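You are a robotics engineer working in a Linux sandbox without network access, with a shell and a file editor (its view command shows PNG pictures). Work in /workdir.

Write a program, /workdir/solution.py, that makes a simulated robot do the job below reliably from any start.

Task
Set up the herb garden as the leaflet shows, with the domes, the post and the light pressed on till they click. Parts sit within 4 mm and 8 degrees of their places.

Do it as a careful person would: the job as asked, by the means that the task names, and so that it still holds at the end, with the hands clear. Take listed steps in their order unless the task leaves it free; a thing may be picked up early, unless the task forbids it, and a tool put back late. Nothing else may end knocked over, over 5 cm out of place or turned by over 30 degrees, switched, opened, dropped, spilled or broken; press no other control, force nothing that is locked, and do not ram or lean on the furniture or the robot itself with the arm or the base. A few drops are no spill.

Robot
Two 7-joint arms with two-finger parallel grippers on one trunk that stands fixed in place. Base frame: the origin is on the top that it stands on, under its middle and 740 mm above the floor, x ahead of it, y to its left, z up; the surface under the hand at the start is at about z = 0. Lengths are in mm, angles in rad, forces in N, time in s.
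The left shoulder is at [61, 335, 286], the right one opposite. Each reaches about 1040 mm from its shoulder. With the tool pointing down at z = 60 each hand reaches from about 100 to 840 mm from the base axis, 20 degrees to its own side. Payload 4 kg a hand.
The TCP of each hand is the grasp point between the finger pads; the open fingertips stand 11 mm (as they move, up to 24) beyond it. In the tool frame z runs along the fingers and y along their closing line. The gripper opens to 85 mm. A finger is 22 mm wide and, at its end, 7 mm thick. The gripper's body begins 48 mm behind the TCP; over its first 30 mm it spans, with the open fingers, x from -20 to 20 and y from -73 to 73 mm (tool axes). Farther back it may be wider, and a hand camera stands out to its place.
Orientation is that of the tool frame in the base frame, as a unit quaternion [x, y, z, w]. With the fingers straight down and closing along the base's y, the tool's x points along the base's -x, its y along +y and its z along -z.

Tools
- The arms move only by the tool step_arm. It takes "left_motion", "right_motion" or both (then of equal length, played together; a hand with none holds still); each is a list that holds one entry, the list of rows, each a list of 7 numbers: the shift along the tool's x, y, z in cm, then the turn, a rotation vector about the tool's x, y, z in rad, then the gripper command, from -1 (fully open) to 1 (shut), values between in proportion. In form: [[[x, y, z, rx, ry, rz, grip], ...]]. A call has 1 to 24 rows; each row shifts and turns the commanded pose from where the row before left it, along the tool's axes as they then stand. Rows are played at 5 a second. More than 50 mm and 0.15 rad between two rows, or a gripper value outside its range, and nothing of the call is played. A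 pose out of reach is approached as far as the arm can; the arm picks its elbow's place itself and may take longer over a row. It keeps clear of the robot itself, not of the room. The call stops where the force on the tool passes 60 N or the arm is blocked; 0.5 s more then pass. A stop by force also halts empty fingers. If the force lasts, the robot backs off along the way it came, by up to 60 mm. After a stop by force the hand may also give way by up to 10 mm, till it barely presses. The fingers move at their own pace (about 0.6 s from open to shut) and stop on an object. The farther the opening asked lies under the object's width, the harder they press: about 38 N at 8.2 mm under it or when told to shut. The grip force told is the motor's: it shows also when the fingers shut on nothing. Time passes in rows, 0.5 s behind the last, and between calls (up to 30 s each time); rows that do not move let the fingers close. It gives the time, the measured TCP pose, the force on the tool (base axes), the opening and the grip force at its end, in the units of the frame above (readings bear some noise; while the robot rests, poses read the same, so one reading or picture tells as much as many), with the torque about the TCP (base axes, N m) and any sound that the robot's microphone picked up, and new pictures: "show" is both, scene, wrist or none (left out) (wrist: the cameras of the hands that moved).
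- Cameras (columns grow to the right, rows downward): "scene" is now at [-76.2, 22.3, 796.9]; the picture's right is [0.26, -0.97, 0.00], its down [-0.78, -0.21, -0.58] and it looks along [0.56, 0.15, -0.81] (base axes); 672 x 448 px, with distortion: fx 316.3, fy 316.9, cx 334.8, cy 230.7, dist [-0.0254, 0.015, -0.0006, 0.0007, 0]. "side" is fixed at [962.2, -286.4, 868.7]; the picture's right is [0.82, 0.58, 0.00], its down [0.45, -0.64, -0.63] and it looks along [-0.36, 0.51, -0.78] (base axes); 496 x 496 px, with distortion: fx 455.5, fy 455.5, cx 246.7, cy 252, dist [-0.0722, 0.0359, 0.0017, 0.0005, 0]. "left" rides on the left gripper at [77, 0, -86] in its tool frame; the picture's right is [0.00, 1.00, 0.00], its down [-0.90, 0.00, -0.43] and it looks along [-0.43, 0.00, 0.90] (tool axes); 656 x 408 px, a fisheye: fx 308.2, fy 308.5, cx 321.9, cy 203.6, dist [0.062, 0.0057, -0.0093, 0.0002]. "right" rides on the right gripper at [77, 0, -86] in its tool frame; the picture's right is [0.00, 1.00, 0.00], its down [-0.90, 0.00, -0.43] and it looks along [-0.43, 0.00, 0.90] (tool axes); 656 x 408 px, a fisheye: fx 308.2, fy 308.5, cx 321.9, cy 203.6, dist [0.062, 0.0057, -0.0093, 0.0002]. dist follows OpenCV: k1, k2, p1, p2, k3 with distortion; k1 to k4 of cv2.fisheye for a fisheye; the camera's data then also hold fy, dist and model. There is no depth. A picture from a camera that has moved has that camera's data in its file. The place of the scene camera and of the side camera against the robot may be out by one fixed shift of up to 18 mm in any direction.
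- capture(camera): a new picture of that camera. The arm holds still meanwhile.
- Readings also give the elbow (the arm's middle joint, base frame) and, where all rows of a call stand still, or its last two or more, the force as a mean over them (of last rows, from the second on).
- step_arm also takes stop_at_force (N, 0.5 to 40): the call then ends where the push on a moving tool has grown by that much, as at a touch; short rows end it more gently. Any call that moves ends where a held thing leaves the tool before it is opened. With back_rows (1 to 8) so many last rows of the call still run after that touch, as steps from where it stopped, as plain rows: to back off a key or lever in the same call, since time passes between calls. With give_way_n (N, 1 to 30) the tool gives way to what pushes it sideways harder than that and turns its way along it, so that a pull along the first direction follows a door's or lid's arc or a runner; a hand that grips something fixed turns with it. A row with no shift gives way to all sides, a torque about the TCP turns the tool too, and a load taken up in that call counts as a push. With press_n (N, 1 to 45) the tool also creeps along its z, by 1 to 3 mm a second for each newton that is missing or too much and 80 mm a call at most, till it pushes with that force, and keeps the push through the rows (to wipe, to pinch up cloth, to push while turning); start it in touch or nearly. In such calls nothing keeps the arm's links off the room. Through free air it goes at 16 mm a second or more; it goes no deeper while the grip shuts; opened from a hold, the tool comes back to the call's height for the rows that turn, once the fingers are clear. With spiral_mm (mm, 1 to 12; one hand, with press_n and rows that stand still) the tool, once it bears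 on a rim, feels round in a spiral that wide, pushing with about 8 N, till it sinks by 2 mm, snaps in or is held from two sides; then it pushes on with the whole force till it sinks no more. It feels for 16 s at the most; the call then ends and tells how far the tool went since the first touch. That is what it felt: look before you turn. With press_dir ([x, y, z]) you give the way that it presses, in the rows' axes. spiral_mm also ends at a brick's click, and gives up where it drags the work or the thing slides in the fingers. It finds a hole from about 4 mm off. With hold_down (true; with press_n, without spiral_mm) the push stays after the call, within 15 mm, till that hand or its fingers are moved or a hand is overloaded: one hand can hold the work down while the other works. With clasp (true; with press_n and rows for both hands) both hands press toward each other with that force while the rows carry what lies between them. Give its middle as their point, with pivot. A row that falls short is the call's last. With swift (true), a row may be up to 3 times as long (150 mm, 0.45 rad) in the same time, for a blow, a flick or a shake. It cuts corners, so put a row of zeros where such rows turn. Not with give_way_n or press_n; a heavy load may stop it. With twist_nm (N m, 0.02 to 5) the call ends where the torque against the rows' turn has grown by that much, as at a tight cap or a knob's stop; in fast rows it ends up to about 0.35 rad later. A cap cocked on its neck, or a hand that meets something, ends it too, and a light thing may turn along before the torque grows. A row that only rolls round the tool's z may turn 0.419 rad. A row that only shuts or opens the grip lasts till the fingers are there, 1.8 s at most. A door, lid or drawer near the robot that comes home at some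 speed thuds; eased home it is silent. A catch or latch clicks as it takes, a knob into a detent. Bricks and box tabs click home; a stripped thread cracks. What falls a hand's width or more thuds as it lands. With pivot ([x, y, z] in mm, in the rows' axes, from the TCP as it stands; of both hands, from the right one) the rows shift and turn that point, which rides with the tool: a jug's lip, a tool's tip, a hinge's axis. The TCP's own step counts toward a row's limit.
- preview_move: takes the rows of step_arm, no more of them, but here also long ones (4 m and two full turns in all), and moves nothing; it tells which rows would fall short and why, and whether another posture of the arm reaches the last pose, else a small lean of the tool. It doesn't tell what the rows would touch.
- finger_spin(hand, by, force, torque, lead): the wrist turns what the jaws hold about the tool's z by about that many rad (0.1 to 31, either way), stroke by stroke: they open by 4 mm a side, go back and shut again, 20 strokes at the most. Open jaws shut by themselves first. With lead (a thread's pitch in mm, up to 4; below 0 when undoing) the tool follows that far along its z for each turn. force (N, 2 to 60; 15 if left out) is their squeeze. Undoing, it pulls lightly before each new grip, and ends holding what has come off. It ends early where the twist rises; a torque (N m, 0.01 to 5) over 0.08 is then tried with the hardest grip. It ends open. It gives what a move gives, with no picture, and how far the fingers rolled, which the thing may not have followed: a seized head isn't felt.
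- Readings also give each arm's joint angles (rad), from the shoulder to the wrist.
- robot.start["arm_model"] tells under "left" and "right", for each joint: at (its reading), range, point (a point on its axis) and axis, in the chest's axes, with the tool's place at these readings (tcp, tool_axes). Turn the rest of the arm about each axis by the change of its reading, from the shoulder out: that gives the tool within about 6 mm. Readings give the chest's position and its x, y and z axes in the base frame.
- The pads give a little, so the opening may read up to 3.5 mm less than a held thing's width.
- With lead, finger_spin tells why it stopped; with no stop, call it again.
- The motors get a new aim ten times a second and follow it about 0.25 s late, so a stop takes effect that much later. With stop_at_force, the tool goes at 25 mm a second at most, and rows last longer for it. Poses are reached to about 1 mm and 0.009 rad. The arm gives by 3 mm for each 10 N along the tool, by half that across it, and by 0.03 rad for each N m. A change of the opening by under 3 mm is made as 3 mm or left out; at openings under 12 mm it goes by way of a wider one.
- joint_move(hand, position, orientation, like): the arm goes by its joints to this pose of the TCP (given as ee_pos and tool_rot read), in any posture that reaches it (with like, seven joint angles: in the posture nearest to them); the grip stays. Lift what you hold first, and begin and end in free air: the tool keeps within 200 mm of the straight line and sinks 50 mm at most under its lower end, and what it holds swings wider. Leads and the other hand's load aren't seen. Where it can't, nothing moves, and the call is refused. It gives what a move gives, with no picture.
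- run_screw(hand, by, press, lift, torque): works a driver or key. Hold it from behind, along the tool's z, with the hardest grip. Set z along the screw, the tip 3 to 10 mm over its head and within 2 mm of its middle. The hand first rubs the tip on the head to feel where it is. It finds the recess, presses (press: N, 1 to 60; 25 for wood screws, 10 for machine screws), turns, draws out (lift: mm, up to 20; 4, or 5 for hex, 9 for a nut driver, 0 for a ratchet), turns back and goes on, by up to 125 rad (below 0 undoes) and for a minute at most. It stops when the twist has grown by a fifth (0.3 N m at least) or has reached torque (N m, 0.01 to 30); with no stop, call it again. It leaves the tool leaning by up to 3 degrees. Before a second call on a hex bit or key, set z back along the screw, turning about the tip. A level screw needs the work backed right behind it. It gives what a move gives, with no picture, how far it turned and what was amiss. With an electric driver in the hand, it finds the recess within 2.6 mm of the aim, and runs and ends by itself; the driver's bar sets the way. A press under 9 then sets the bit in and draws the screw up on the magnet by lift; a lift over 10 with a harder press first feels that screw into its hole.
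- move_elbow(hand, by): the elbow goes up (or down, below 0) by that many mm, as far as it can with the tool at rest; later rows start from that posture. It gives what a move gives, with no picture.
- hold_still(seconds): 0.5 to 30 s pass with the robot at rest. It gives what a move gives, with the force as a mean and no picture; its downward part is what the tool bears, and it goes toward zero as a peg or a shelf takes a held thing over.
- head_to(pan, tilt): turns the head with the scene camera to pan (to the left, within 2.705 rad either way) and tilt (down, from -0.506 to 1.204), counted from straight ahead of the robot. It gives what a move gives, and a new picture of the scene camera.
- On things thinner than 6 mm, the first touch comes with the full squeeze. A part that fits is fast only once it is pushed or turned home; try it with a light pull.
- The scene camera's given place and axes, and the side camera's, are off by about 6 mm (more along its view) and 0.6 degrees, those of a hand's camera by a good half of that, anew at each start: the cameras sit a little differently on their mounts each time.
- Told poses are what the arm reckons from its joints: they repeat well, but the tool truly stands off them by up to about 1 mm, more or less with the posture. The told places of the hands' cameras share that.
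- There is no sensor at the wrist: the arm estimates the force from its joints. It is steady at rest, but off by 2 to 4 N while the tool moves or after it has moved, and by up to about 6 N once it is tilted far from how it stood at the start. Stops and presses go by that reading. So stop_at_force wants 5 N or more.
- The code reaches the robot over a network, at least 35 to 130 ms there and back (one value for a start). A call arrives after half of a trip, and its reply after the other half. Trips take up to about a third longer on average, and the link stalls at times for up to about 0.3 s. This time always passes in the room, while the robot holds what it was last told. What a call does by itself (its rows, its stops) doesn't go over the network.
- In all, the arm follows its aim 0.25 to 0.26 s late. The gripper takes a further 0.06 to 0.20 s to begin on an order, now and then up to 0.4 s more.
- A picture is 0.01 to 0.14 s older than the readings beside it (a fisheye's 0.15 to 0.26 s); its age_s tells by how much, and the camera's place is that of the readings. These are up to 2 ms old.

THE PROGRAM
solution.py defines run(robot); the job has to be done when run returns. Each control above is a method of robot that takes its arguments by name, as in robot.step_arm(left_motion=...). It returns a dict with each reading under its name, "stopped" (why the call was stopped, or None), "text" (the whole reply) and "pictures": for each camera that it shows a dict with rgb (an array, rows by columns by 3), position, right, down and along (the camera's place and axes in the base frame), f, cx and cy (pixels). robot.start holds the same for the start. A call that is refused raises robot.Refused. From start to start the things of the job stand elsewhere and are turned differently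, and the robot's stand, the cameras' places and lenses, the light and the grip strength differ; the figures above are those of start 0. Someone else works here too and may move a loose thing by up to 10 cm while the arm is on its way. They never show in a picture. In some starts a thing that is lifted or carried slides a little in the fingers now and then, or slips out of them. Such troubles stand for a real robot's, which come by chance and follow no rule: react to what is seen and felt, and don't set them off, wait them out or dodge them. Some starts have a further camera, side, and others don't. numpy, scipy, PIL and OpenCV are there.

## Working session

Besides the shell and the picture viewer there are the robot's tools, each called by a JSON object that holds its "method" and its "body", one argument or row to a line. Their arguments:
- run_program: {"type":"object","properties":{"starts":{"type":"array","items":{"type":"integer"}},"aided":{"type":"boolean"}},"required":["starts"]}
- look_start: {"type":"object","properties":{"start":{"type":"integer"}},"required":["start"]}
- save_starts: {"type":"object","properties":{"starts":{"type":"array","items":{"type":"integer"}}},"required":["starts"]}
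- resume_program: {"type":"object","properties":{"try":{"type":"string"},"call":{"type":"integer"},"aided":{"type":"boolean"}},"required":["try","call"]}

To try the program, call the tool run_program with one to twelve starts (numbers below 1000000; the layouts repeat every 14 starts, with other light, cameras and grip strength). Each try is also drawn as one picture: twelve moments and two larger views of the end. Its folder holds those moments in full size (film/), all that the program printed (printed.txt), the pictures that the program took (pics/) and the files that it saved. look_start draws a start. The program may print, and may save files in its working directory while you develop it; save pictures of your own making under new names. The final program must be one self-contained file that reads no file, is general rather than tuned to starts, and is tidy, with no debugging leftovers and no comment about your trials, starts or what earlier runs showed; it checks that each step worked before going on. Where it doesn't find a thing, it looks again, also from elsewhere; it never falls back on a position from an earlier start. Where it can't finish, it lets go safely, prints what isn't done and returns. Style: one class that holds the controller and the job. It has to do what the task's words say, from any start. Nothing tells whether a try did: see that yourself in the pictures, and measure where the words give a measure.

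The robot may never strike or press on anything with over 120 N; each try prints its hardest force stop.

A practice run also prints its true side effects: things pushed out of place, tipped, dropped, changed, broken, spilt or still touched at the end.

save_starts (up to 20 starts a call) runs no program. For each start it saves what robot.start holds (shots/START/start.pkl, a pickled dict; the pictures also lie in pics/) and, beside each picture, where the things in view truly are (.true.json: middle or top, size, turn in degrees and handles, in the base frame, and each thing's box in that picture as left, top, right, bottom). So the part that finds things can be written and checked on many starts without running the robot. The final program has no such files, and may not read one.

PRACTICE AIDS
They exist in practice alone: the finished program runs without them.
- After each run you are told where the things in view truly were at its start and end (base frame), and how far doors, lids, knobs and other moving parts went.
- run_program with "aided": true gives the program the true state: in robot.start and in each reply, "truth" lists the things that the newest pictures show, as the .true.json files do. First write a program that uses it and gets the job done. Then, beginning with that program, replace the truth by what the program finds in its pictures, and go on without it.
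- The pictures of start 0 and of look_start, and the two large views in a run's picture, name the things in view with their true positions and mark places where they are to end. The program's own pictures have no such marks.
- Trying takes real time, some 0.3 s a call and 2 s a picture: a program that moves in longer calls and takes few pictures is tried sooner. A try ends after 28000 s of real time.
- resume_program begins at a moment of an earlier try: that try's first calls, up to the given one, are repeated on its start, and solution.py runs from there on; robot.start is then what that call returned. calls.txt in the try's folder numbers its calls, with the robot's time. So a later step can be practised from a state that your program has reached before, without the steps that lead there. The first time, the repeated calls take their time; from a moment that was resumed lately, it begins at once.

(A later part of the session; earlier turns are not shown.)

{"method": "run_program", "body": {
  "starts": [188,189,190,191,192,193,194]
}}

```text
start 188: the program ran to its end; ended at 716 s after 480 calls; force stops 0; side effects: none; picture: runs/070_start188/film.png
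truly, at the start (base frame, mm): herb garden tank middle [586.0, 163.0, 39.0], turned -80.0 degrees; grow deck middle [791.0, 199.0, 22.0], turned 76.0 degrees; grow basket middle [453.0, 327.0, 19.0], turned 38.0 degrees; peat plug middle [212.0, 332.0, 38.0], turned -5.0 degrees; grow basket middle [365.0, 207.0, 36.0], turned 178.0 degrees; peat plug middle [218.0, 281.0, 38.0], turned 135.0 degrees; grow basket middle [456.0, 118.0, 20.0], turned -126.0 degrees; peat plug middle [343.0, 142.0, 38.0], turned -16.0 degrees; grow dome middle [275.0, 368.0, 22.0], turned -148.0 degrees; grow dome middle [225.0, 212.0, 25.0], turned 178.0 degrees; grow dome middle [222.0, 122.0, 25.0], turned 178.0 degrees; lamp post middle [167.0, 213.0, 24.0], turned -2.0 degrees; grow light middle [990.0, 142.0, 21.0], turned -74.0 degrees; herb garden parts board middle [271.0, 210.0, 12.0], turned 178.0 degrees; herb garden leaflet middle [574.0, -103.0, 133.0], turned 179.0 degrees
truly, at the end (base frame, mm): herb garden tank middle [586.0, 163.0, 39.0], turned -80.0 degrees; grow deck middle [571.0, 160.0, 84.0], turned 100.0 degrees; grow basket middle [556.0, 244.0, 69.0], turned -33.0 degrees; peat plug middle [585.0, 77.0, 74.0], turned 53.0 degrees; grow basket middle [572.0, 160.0, 69.0], turned 148.0 degrees; peat plug middle [556.0, 243.0, 74.0], turned 93.0 degrees; grow basket middle [585.0, 76.0, 69.0], turned -143.0 degrees; peat plug middle [572.0, 160.0, 74.0], turned -10.0 degrees; grow dome middle [585.0, 76.0, 101.0], turned 88.0 degrees; grow dome middle [572.0, 160.0, 101.0], turned 129.0 degrees; grow dome middle [556.0, 244.0, 101.0], turned 149.0 degrees; lamp post middle [642.0, 173.0, 150.0], turned -79.0 degrees; grow light middle [601.0, 166.0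, 242.0], turned -79.0 degrees; herb garden leaflet middle [574.0, -103.0, 133.0], turned 179.0 degrees
The herb garden is set up.

start 189: the program ran to its end; ended at 1081 s after 618 calls; force stops 0; side effects: none; picture: runs/070_start189/film.png
truly, at the start (base frame, mm): herb garden tank middle [591.0, 218.0, 39.0], turned 99.0 degrees; grow deck middle [812.0, 189.0, 22.0], turned -78.0 degrees; grow basket middle [384.0, 300.0, 36.0], turned 100.0 degrees; peat plug middle [231.0, 289.0, 38.0], turned -8.0 degrees; grow basket middle [394.0, 222.0, 36.0], turned 141.0 degrees; peat plug middle [305.0, 197.0, 38.0], turned 175.0 degrees; grow basket middle [371.0, 145.0, 36.0], turned 170.0 degrees; peat plug middle [316.0, 362.0, 28.0], turned -108.0 degrees; grow dome middle [194.0, 365.0, 23.0], turned 137.0 degrees; grow dome middle [235.0, 176.0, 25.0], turned -77.0 degrees; grow dome middle [145.0, 59.0, 20.0], turned 104.0 degrees; lamp post middle [180.0, 209.0, 24.0], turned -5.0 degrees; grow light middle [1012.0, 204.0, 23.0], turned 132.0 degrees; herb garden leaflet middle [517.0, -100.0, 133.0], turned 178.0 degrees; herb garden parts board middle [283.0, 199.0, 12.0], turned 175.0 degrees
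truly, at the end (base frame, mm): herb garden tank middle [591.0, 218.0, 39.0], turned 99.0 degrees; grow deck middle [607.0, 220.0, 84.0], turned -81.0 degrees; grow basket middle [620.0, 135.0, 69.0], turned 54.0 degrees; peat plug middle [607.0, 217.0, 74.0], turned 56.0 degrees; grow basket middle [595.0, 304.0, 69.0], turned 111.0 degrees; peat plug middle [620.0, 135.0, 74.0], turned 172.0 degrees; grow basket middle [608.0, 218.0, 69.0], turned 158.0 degrees; peat plug middle [594.0, 303.0, 74.0], turned -140.0 degrees; grow dome middle [608.0, 218.0, 101.0], turned 8.0 degrees; grow dome middle [595.0, 304.0, 101.0], turned -123.0 degrees; grow dome middle [620.0, 135.0, 101.0], turned 125.0 degrees; lamp post middle [535.0, 209.0, 150.0], turned 99.0 degrees; grow light middle [576.0, 216.0, 242.0], turned 100.0 degrees; herb garden leaflet middle [517.0, -100.0, 133.0], turned 178.0 degrees
Setback: the deck slipped out
Setback: the fingers missed the light
Setback: no spot to set the light down
Setback: the arm doesn't get to its pose
Setback: no spot to set the light down
The herb garden is set up.

start 190: the program ran to its end; ended at 683 s after 465 calls; force stops 0; side effects: none; picture: runs/070_start190/film.png
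truly, at the start (base frame, mm): herb garden tank middle [558.0, 177.0, 39.0], turned -83.0 degrees; grow deck middle [821.0, 218.0, 22.0], turned -91.0 degrees; grow basket middle [352.0, 302.0, 36.0], turned 71.0 degrees; peat plug middle [187.0, 364.0, 28.0], turned -5.0 degrees; grow basket middle [369.0, 202.0, 36.0], turned -180.0 degrees; peat plug middle [297.0, 202.0, 38.0], turned -180.0 degrees; grow basket middle [394.0, 104.0, 36.0], turned -120.0 degrees; peat plug middle [327.0, 120.0, 38.0], turned 179.0 degrees; grow dome middle [248.0, 329.0, 25.0], turned 20.0 degrees; grow dome middle [229.0, 202.0, 25.0], turned -180.0 degrees; grow dome middle [229.0, 112.0, 25.0], turned -180.0 degrees; lamp post middle [171.0, 202.0, 24.0], turned 0.0 degrees; grow light middle [1027.0, 222.0, 21.0], turned -165.0 degrees; herb garden leaflet middle [587.0, -88.0, 133.0], turned -178.0 degrees; herb garden parts board middle [275.0, 202.0, 12.0], turned -180.0 degrees
truly, at the end (base frame, mm): herb garden tank middle [558.0, 177.0, 39.0], turned -83.0 degrees; grow deck middle [542.0, 175.0, 84.0], turned -83.0 degrees; grow basket middle [542.0, 174.0, 69.0], turned 27.0 degrees; peat plug middle [542.0, 175.0, 74.0], turned 82.0 degrees; grow basket middle [553.0, 91.0, 69.0], turned 148.0 degrees; peat plug middle [552.0, 91.0, 74.0], turned 134.0 degrees; grow basket middle [531.0, 260.0, 69.0], turned -140.0 degrees; peat plug middle [531.0, 260.0, 74.0], turned -148.0 degrees; grow dome middle [542.0, 174.0, 101.0], turned -57.0 degrees; grow dome middle [531.0, 260.0, 101.0], turned 128.0 degrees; grow dome middle [553.0, 91.0, 101.0], turned 148.0 degrees; lamp post middle [614.0, 184.0, 150.0], turned -82.0 degrees; grow light middle [572.0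, 179.0, 242.0], turned -83.0 degrees; herb garden leaflet middle [587.0, -88.0, 133.0], turned -178.0 degrees
The herb garden is set up.

start 191: the program ran to its end; ended at 754 s after 488 calls; force stops 0; side effects: none; picture: runs/070_start191/film.png
truly, at the start (base frame, mm): herb garden tank middle [571.0, 224.0, 39.0], turned -55.0 degrees; grow deck middle [802.0, 230.0, 22.0], turned -92.0 degrees; grow basket middle [325.0, 310.0, 36.0], turned -65.0 degrees; peat plug middle [230.0, 282.0, 38.0], turned -176.0 degrees; grow basket middle [362.0, 196.0, 36.0], turned -179.0 degrees; peat plug middle [290.0, 196.0, 38.0], turned -179.0 degrees; grow basket middle [363.0, 106.0, 36.0], turned -179.0 degrees; peat plug middle [155.0, 59.0, 38.0], turned 43.0 degrees; grow dome middle [213.0, 359.0, 21.0], turned 127.0 degrees; grow dome middle [222.0, 195.0, 25.0], turned -179.0 degrees; grow dome middle [223.0, 105.0, 25.0], turned -179.0 degrees; lamp post middle [164.0, 194.0, 24.0], turned 1.0 degrees; grow light middle [1013.0, 240.0, 21.0], turned -99.0 degrees; herb garden leaflet middle [487.0, -90.0, 133.0], turned 175.0 degrees; herb garden parts board middle [268.0, 195.0, 12.0], turned -179.0 degrees
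truly, at the end (base frame, mm): herb garden tank middle [571.0, 224.0, 39.0], turned -55.0 degrees; grow deck middle [558.0, 214.0, 84.0], turned -55.0 degrees; grow basket middle [559.0, 213.0, 69.0], turned -84.0 degrees; peat plug middle [511.0, 283.0, 74.0], turned 166.0 degrees; grow basket middle [606.0, 144.0, 69.0], turned 175.0 degrees; peat plug middle [559.0, 214.0, 74.0], turned -152.0 degrees; grow basket middle [510.0, 284.0, 69.0], turned -165.0 degrees; peat plug middle [606.0, 145.0, 74.0], turned 75.0 degrees; grow dome middle [510.0, 284.0, 101.0], turned 21.0 degrees; grow dome middle [559.0, 213.0, 101.0], turned 144.0 degrees; grow dome middle [606.0, 144.0, 101.0], turned 175.0 degrees; lamp post middle [618.0, 256.0, 150.0], turned -55.0 degrees; grow light middle [583.0, 232.0, 242.0], turned -55.0 degrees; herb garden leaflet middle [487.0, -90.0, 133.0], turned 175.0 degrees
Setback: stopped in row 4 (left hand): the arm was blocked; the commanded pose is now the measured one
The herb garden is set up.

start 192: the program ran to its end; ended at 733 s after 468 calls; force stops 0; side effects: none; picture: runs/070_start192/film.png
truly, at the start (base frame, mm): herb garden tank middle [526.0, 233.0, 39.0], turned 90.0 degrees; grow deck middle [753.0, 180.0, 22.0], turned -76.0 degrees; grow basket middle [377.0, 320.0, 36.0], turned -39.0 degrees; peat plug middle [276.0, 316.0, 38.0], turned -166.0 degrees; grow basket middle [351.0, 194.0, 36.0], turned 178.0 degrees; peat plug middle [351.0, 246.0, 38.0], turned -92.0 degrees; grow basket middle [348.0, 104.0, 36.0], turned 178.0 degrees; peat plug middle [276.0, 107.0, 38.0], turned 178.0 degrees; grow dome middle [215.0, 364.0, 21.0], turned -68.0 degrees; grow dome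 middle [211.0, 199.0, 25.0], turned 178.0 degrees; grow dome middle [208.0, 109.0, 25.0], turned 178.0 degrees; lamp post middle [154.0, 202.0, 24.0], turned -2.0 degrees; grow light middle [940.0, 276.0, 21.0], turned -26.0 degrees; herb garden leaflet middle [642.0, -105.0, 133.0], turned -178.0 degrees; herb garden parts board middle [257.0, 198.0, 12.0], turned 178.0 degrees
truly, at the end (base frame, mm): herb garden tank middle [526.0, 233.0, 39.0], turned 90.0 degrees; grow deck middle [542.0, 234.0, 84.0], turned -90.0 degrees; grow basket middle [542.0, 234.0, 69.0], turned -96.0 degrees; peat plug middle [541.0, 150.0, 74.0], turned 123.0 degrees; grow basket middle [542.0, 149.0, 69.0], turned 160.0 degrees; peat plug middle [541.0, 319.0, 74.0], turned -75.0 degrees; grow basket middle [543.0, 319.0, 69.0], turned 153.0 degrees; peat plug middle [543.0, 234.0, 74.0], turned -142.0 degrees; grow dome middle [543.0, 319.0, 101.0], turned -39.0 degrees; grow dome middle [542.0, 234.0, 101.0], turned -74.0 degrees; grow dome middle [542.0, 149.0, 101.0], turned 138.0 degrees; lamp post middle [469.0, 233.0, 150.0], turned 89.0 degrees; grow light middle [511.0, 233.0, 242.0], turned 90.0 degrees; herb garden leaflet middle [642.0, -105.0, 133.0], turned -178.0 degrees
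The herb garden is set up.

start 193: the program ran to its end; ended at 775 s after 496 calls; force stops 0; side effects: none; picture: runs/070_start193/film.png
truly, at the start (base frame, mm): herb garden tank middle [607.0, 170.0, 39.0], turned 87.0 degrees; grow deck middle [800.0, 183.0, 22.0], turned 86.0 degrees; grow basket middle [300.0, 376.0, 19.0], turned 139.0 degrees; peat plug middle [158.0, 323.0, 38.0], turned 15.0 degrees; grow basket middle [396.0, 220.0, 36.0], turned -14.0 degrees; peat plug middle [221.0, 174.0, 38.0], turned 26.0 degrees; grow basket middle [393.0, 139.0, 36.0], turned 78.0 degrees; peat plug middle [302.0, 103.0, 38.0], turned -179.0 degrees; grow dome middle [229.0, 281.0, 25.0], turned -179.0 degrees; grow dome middle [401.0, 348.0, 20.0], turned 24.0 degrees; grow dome middle [234.0, 101.0, 25.0], turned -179.0 degrees; lamp post middle [174.0, 190.0, 24.0], turned 1.0 degrees; grow light middle [1018.0, 181.0, 19.0], turned -28.0 degrees; herb garden leaflet middle [619.0, -96.0, 133.0], turned -176.0 degrees; herb garden parts board middle [278.0, 193.0, 12.0], turned -179.0 degrees
truly, at the end (base frame, mm): herb garden tank middle [607.0, 170.0, 39.0], turned 87.0 degrees; grow deck middle [623.0, 169.0, 84.0], turned 87.0 degrees; grow basket middle [619.0, 84.0, 69.0], turned 115.0 degrees; peat plug middle [618.0, 85.0, 74.0], turned -129.0 degrees; grow basket middle [624.0, 170.0, 69.0], turned -64.0 degrees; peat plug middle [625.0, 253.0, 74.0], turned 121.0 degrees; grow basket middle [627.0, 254.0, 69.0], turned 47.0 degrees; peat plug middle [623.0, 170.0, 74.0], turned -145.0 degrees; grow dome middle [627.0, 254.0, 101.0], turned -75.0 degrees; grow dome middle [619.0, 84.0, 101.0], turned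 -91.0 degrees; grow dome middle [624.0, 170.0, 101.0], turned 139.0 degrees; lamp post middle [550.0, 173.0, 150.0], turned 88.0 degrees; grow light middle [592.0, 170.0, 242.0], turned 87.0 degrees; herb garden leaflet middle [619.0, -96.0, 133.0], turned -176.0 degrees
Setback: the deck slipped out
The herb garden is set up.

start 194: the program ran to its end; ended at 808 s after 515 calls; force stops 0; side effects: none; picture: runs/070_start194/film.png
truly, at the start (base frame, mm): herb garden tank middle [575.0, 172.0, 39.0], turned -180.0 degrees; grow deck middle [807.0, 215.0, 22.0], turned -95.0 degrees; grow basket middle [360.0, 273.0, 36.0], turned 73.0 degrees; peat plug middle [435.0, 376.0, 12.0], turned 139.0 degrees; grow basket middle [369.0, 202.0, 36.0], turned -180.0 degrees; peat plug middle [297.0, 202.0, 38.0], turned -180.0 degrees; grow basket middle [393.0, 109.0, 36.0], turned -13.0 degrees; peat plug middle [297.0, 112.0, 38.0], turned -180.0 degrees; grow dome middle [248.0, 349.0, 25.0], turned 89.0 degrees; grow dome middle [160.0, 44.0, 21.0], turned -162.0 degrees; grow dome middle [229.0, 112.0, 25.0], turned -180.0 degrees; lamp post middle [171.0, 202.0, 24.0], turned 0.0 degrees; grow light middle [1024.0, 210.0, 21.0], turned -168.0 degrees; herb garden leaflet middle [599.0, -94.0, 133.0], turned -178.0 degrees; herb garden parts board middle [275.0, 202.0, 12.0], turned -180.0 degrees
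truly, at the end (base frame, mm): herb garden tank middle [575.0, 172.0, 39.0], turned -180.0 degrees; grow deck middle [575.0, 188.0, 84.0], turned 180.0 degrees; grow basket middle [660.0, 188.0, 69.0], turned 118.0 degrees; peat plug middle [660.0, 189.0, 74.0], turned 9.0 degrees; grow basket middle [575.0, 189.0, 69.0], turned -168.0 degrees; peat plug middle [490.0, 189.0, 74.0], turned -169.0 degrees; grow basket middle [490.0, 189.0, 69.0], turned 12.0 degrees; peat plug middle [575.0, 189.0, 74.0], turned -161.0 degrees; grow dome middle [490.0, 189.0, 101.0], turned 94.0 degrees; grow dome middle [575.0, 189.0, 101.0], turned -66.0 degrees; grow dome middle [660.0, 188.0, 101.0], turned -100.0 degrees; lamp post middle [575.0, 115.0, 150.0], turned -180.0 degrees; grow light middle [575.0, 157.0, 242.0], turned -180.0 degrees; herb garden leaflet middle [599.0, -94.0, 133.0], turned -178.0 degrees
Setback: the deck slipped out
Setback: moved: basket
Setback: the arm fell short of its pose
The herb garden is set up.
```

```bash
cd /workdir && python - <<'EOF'
import numpy as np
# tank, deck, baskets, plugs, domes, post, light: true end places as the runs reported them
R={
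181:((584,170,75),(599,166,84,-105),[(600,167),(577,84),(621,249)],[(622,250),(601,166),(577,84)],[(600,167),(621,249),(577,84)],(529,184,150,75),(569,173,242,74)),
182:((552,225,-87),(536,224,84,-87),[(531,308),(536,223),(541,139)],[(532,310),(536,223),(542,138)],[(531,308),(541,139),(536,223)],(609,229,150,-87),(566,226,242,-86)),
183:((598,249,101),(614,253,84,-79),[(599,337),(614,254),(630,170)],[(615,252),(597,336),(629,170)],[(630,170),(599,337),(614,254)],(542,239,150,100),(584,246,242,101)),
184:((596,244,61),(610,237,84,-119),[(569,163),(650,311),(609,236)],[(650,312),(608,237),(568,162)],[(609,236),(569,163),(650,311)],(546,272,150,61),(583,251,241,61)),
185:((574,232,1),(574,216,84,-179),[(658,218),(573,216),(489,214)],[(490,214),(573,215),(658,217)],[(573,216),(489,214),(658,218)],(572,289,150,1),(574,247,242,2)),
186:((577,220,77),(593,216,84,-103),[(594,217),(613,299),(575,132)],[(575,132),(593,216),(614,299)],[(575,132),(594,217),(613,299)],(521,233,150,77),(563,223,242,77)),
187:((553,207,-88),(537,207,84,-88),[(533,292),(541,123),(536,207)],[(540,122),(535,293),(536,207)],[(536,207),(533,292),(541,123)],(610,210,150,-87),(567,207,242,-87)),
188:((586,163,-80),(571,160,84,100),[(556,244),(572,160),(585,76)],[(585,77),(556,243),(572,160)],[(585,76),(572,160),(556,244)],(642,173,150,-79),(601,166,242,-79)),
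189:((591,218,99),(607,220,84,-81),[(620,135),(595,304),(608,218)],[(607,217),(620,135),(594,303)],[(608,218),(595,304),(620,135)],(535,209,150,99),(576,216,242,100)),
190:((558,177,-83),(542,175,84,-83),[(542,174),(553,91),(531,260)],[(542,175),(552,91),(531,260)],[(542,174),(531,260),(553,91)],(614,184,150,-82),(572,179,242,-83)),
191:((571,224,-55),(558,214,84,-55),[(559,213),(606,144),(510,284)],[(511,283),(559,214),(606,145)],[(510,284),(559,213),(606,144)],(618,256,150,-55),(583,232,242,-55)),
192:((526,233,90),(542,234,84,-90),[(542,234),(542,149),(543,319)],[(541,150),(541,319),(543,234)],[(543,319),(542,234),(542,149)],(469,233,150,89),(511,233,242,90)),
193:((607,170,87),(623,169,84,87),[(619,84),(624,170),(627,254)],[(618,85),(625,253),(623,170)],[(627,254),(619,84),(624,170)],(550,173,150,88),(592,170,242,87)),
194:((575,172,-180),(575,188,84,180),[(660,188),(575,189),(490,189)],[(660,189),(490,189),(575,189)],[(490,189),(575,189),(660,188)],(575,115,150,-180),(575,157,242,-180))}
for s,(t,d,b,p,m,po,l) in R.items():
    a=np.radians(t[2]); M=np.array([[np.cos(a),np.sin(a)],[-np.sin(a),np.cos(a)]]); f=lambda q:M@(np.array(q[:2])-t[:2])
    holes=np.array([[x,-16] for x in(-85,0,85)])
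    e=[np.linalg.norm(f(d)-[0,-16]),*(np.linalg.norm(holes-f(q),axis=1).min() for q in b+p+m),np.linalg.norm(f(po)-[0,57]),np.linalg.norm(f(l)-[0,14.5])]
    ang=max(abs((d[3]-t[2]+90)%180-90),*(abs((q[3]-t[2]+180)%360-180) for q in(po,l)))
    print(s,'worst offset %.1f mm, worst turn %d deg'%(max(e),ang))
EOF
cmp solution.py dev/final_v14.py && cmp solution.py runs/070_start194/solution.py && echo "solution.py is the tested file"; cat runs/06[45]_start*/printed.txt runs/069_start*/printed.txt runs/070_start*/printed.txt | cut -c1-70 | sort | uniq -c | sort -rn
```

```text
181 worst offset 2.1 mm, worst turn 1 deg
182 worst offset 2.0 mm, worst turn 1 deg
183 worst offset 2.1 mm, worst turn 1 deg
184 worst offset 2.1 mm, worst turn 0 deg
185 worst offset 1.6 mm, worst turn 1 deg
186 worst offset 2.3 mm, worst turn 0 deg
187 worst offset 1.9 mm, worst turn 1 deg
188 worst offset 1.8 mm, worst turn 1 deg
189 worst offset 3.5 mm, worst turn 1 deg
190 worst offset 1.1 mm, worst turn 1 deg
191 worst offset 2.4 mm, worst turn 0 deg
192 worst offset 2.2 mm, worst turn 1 deg
193 worst offset 2.6 mm, worst turn 1 deg
194 worst offset 1.0 mm, worst turn 0 deg
solution.py is the tested file
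     28 The herb garden is set up.
      7 Setback: the fingers missed the light
      4 Setback: stopped in row 4 (left hand): the arm was blocked; the comman
      4 Setback: moved: tank
      4 Setback: moved: basket
      3 Setback: the deck slipped out
      2 Setback: the dome doesn't click
      2 Setback: the arm fell short of its pose
      2 Setback: no spot to set the light down
      1 Setback: the plug doesn't go in
      1 Setback: the arm doesn't get to its pose
      1 Setback: stopped in row 4 (left hand): the held thing left the tool; t
      1 Setback: a pose is out of reach
```

View /workdir/runs/070_start189/film.png

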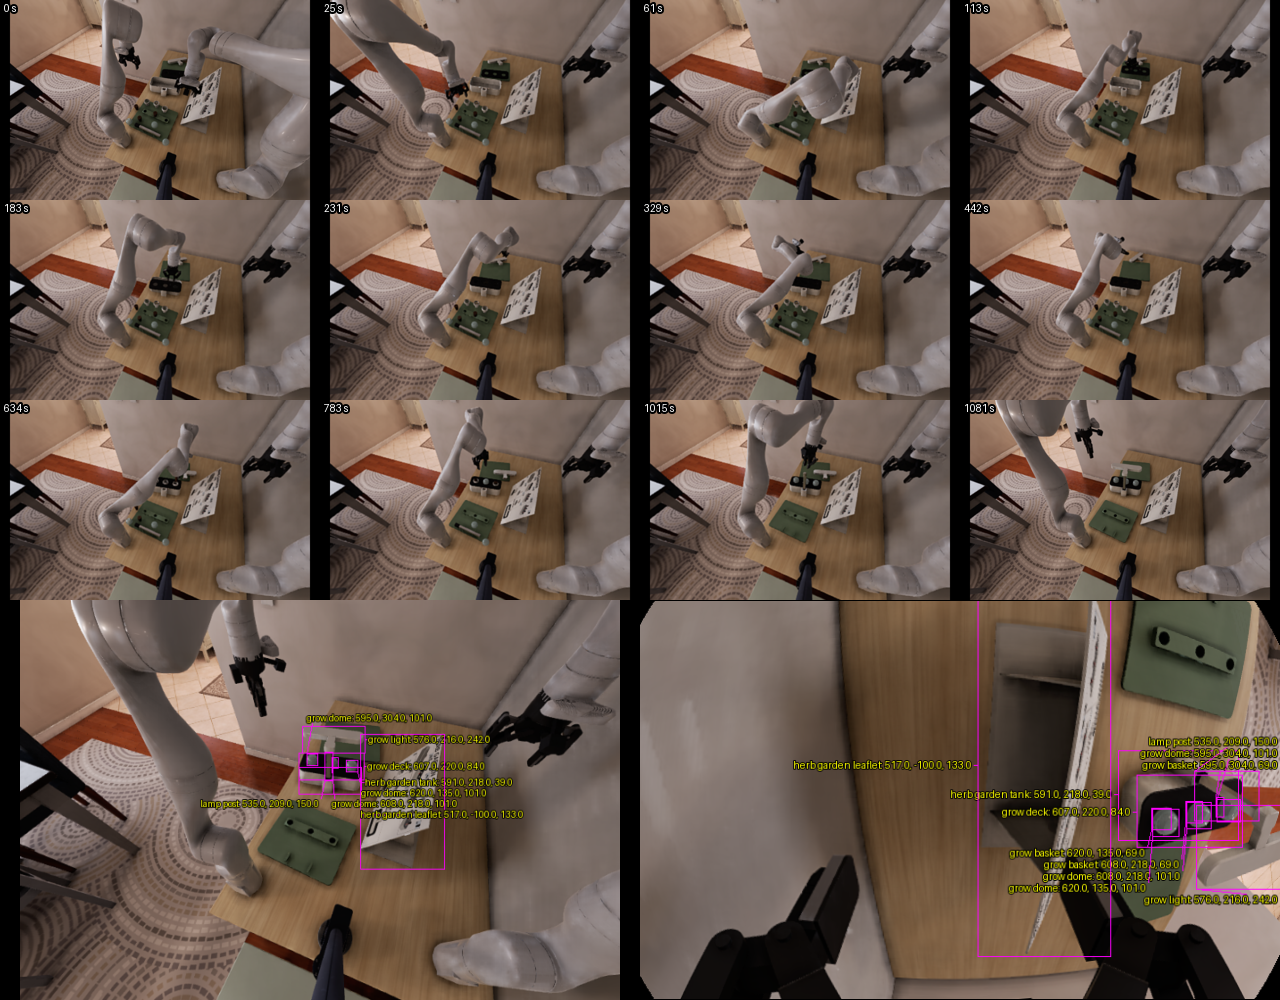

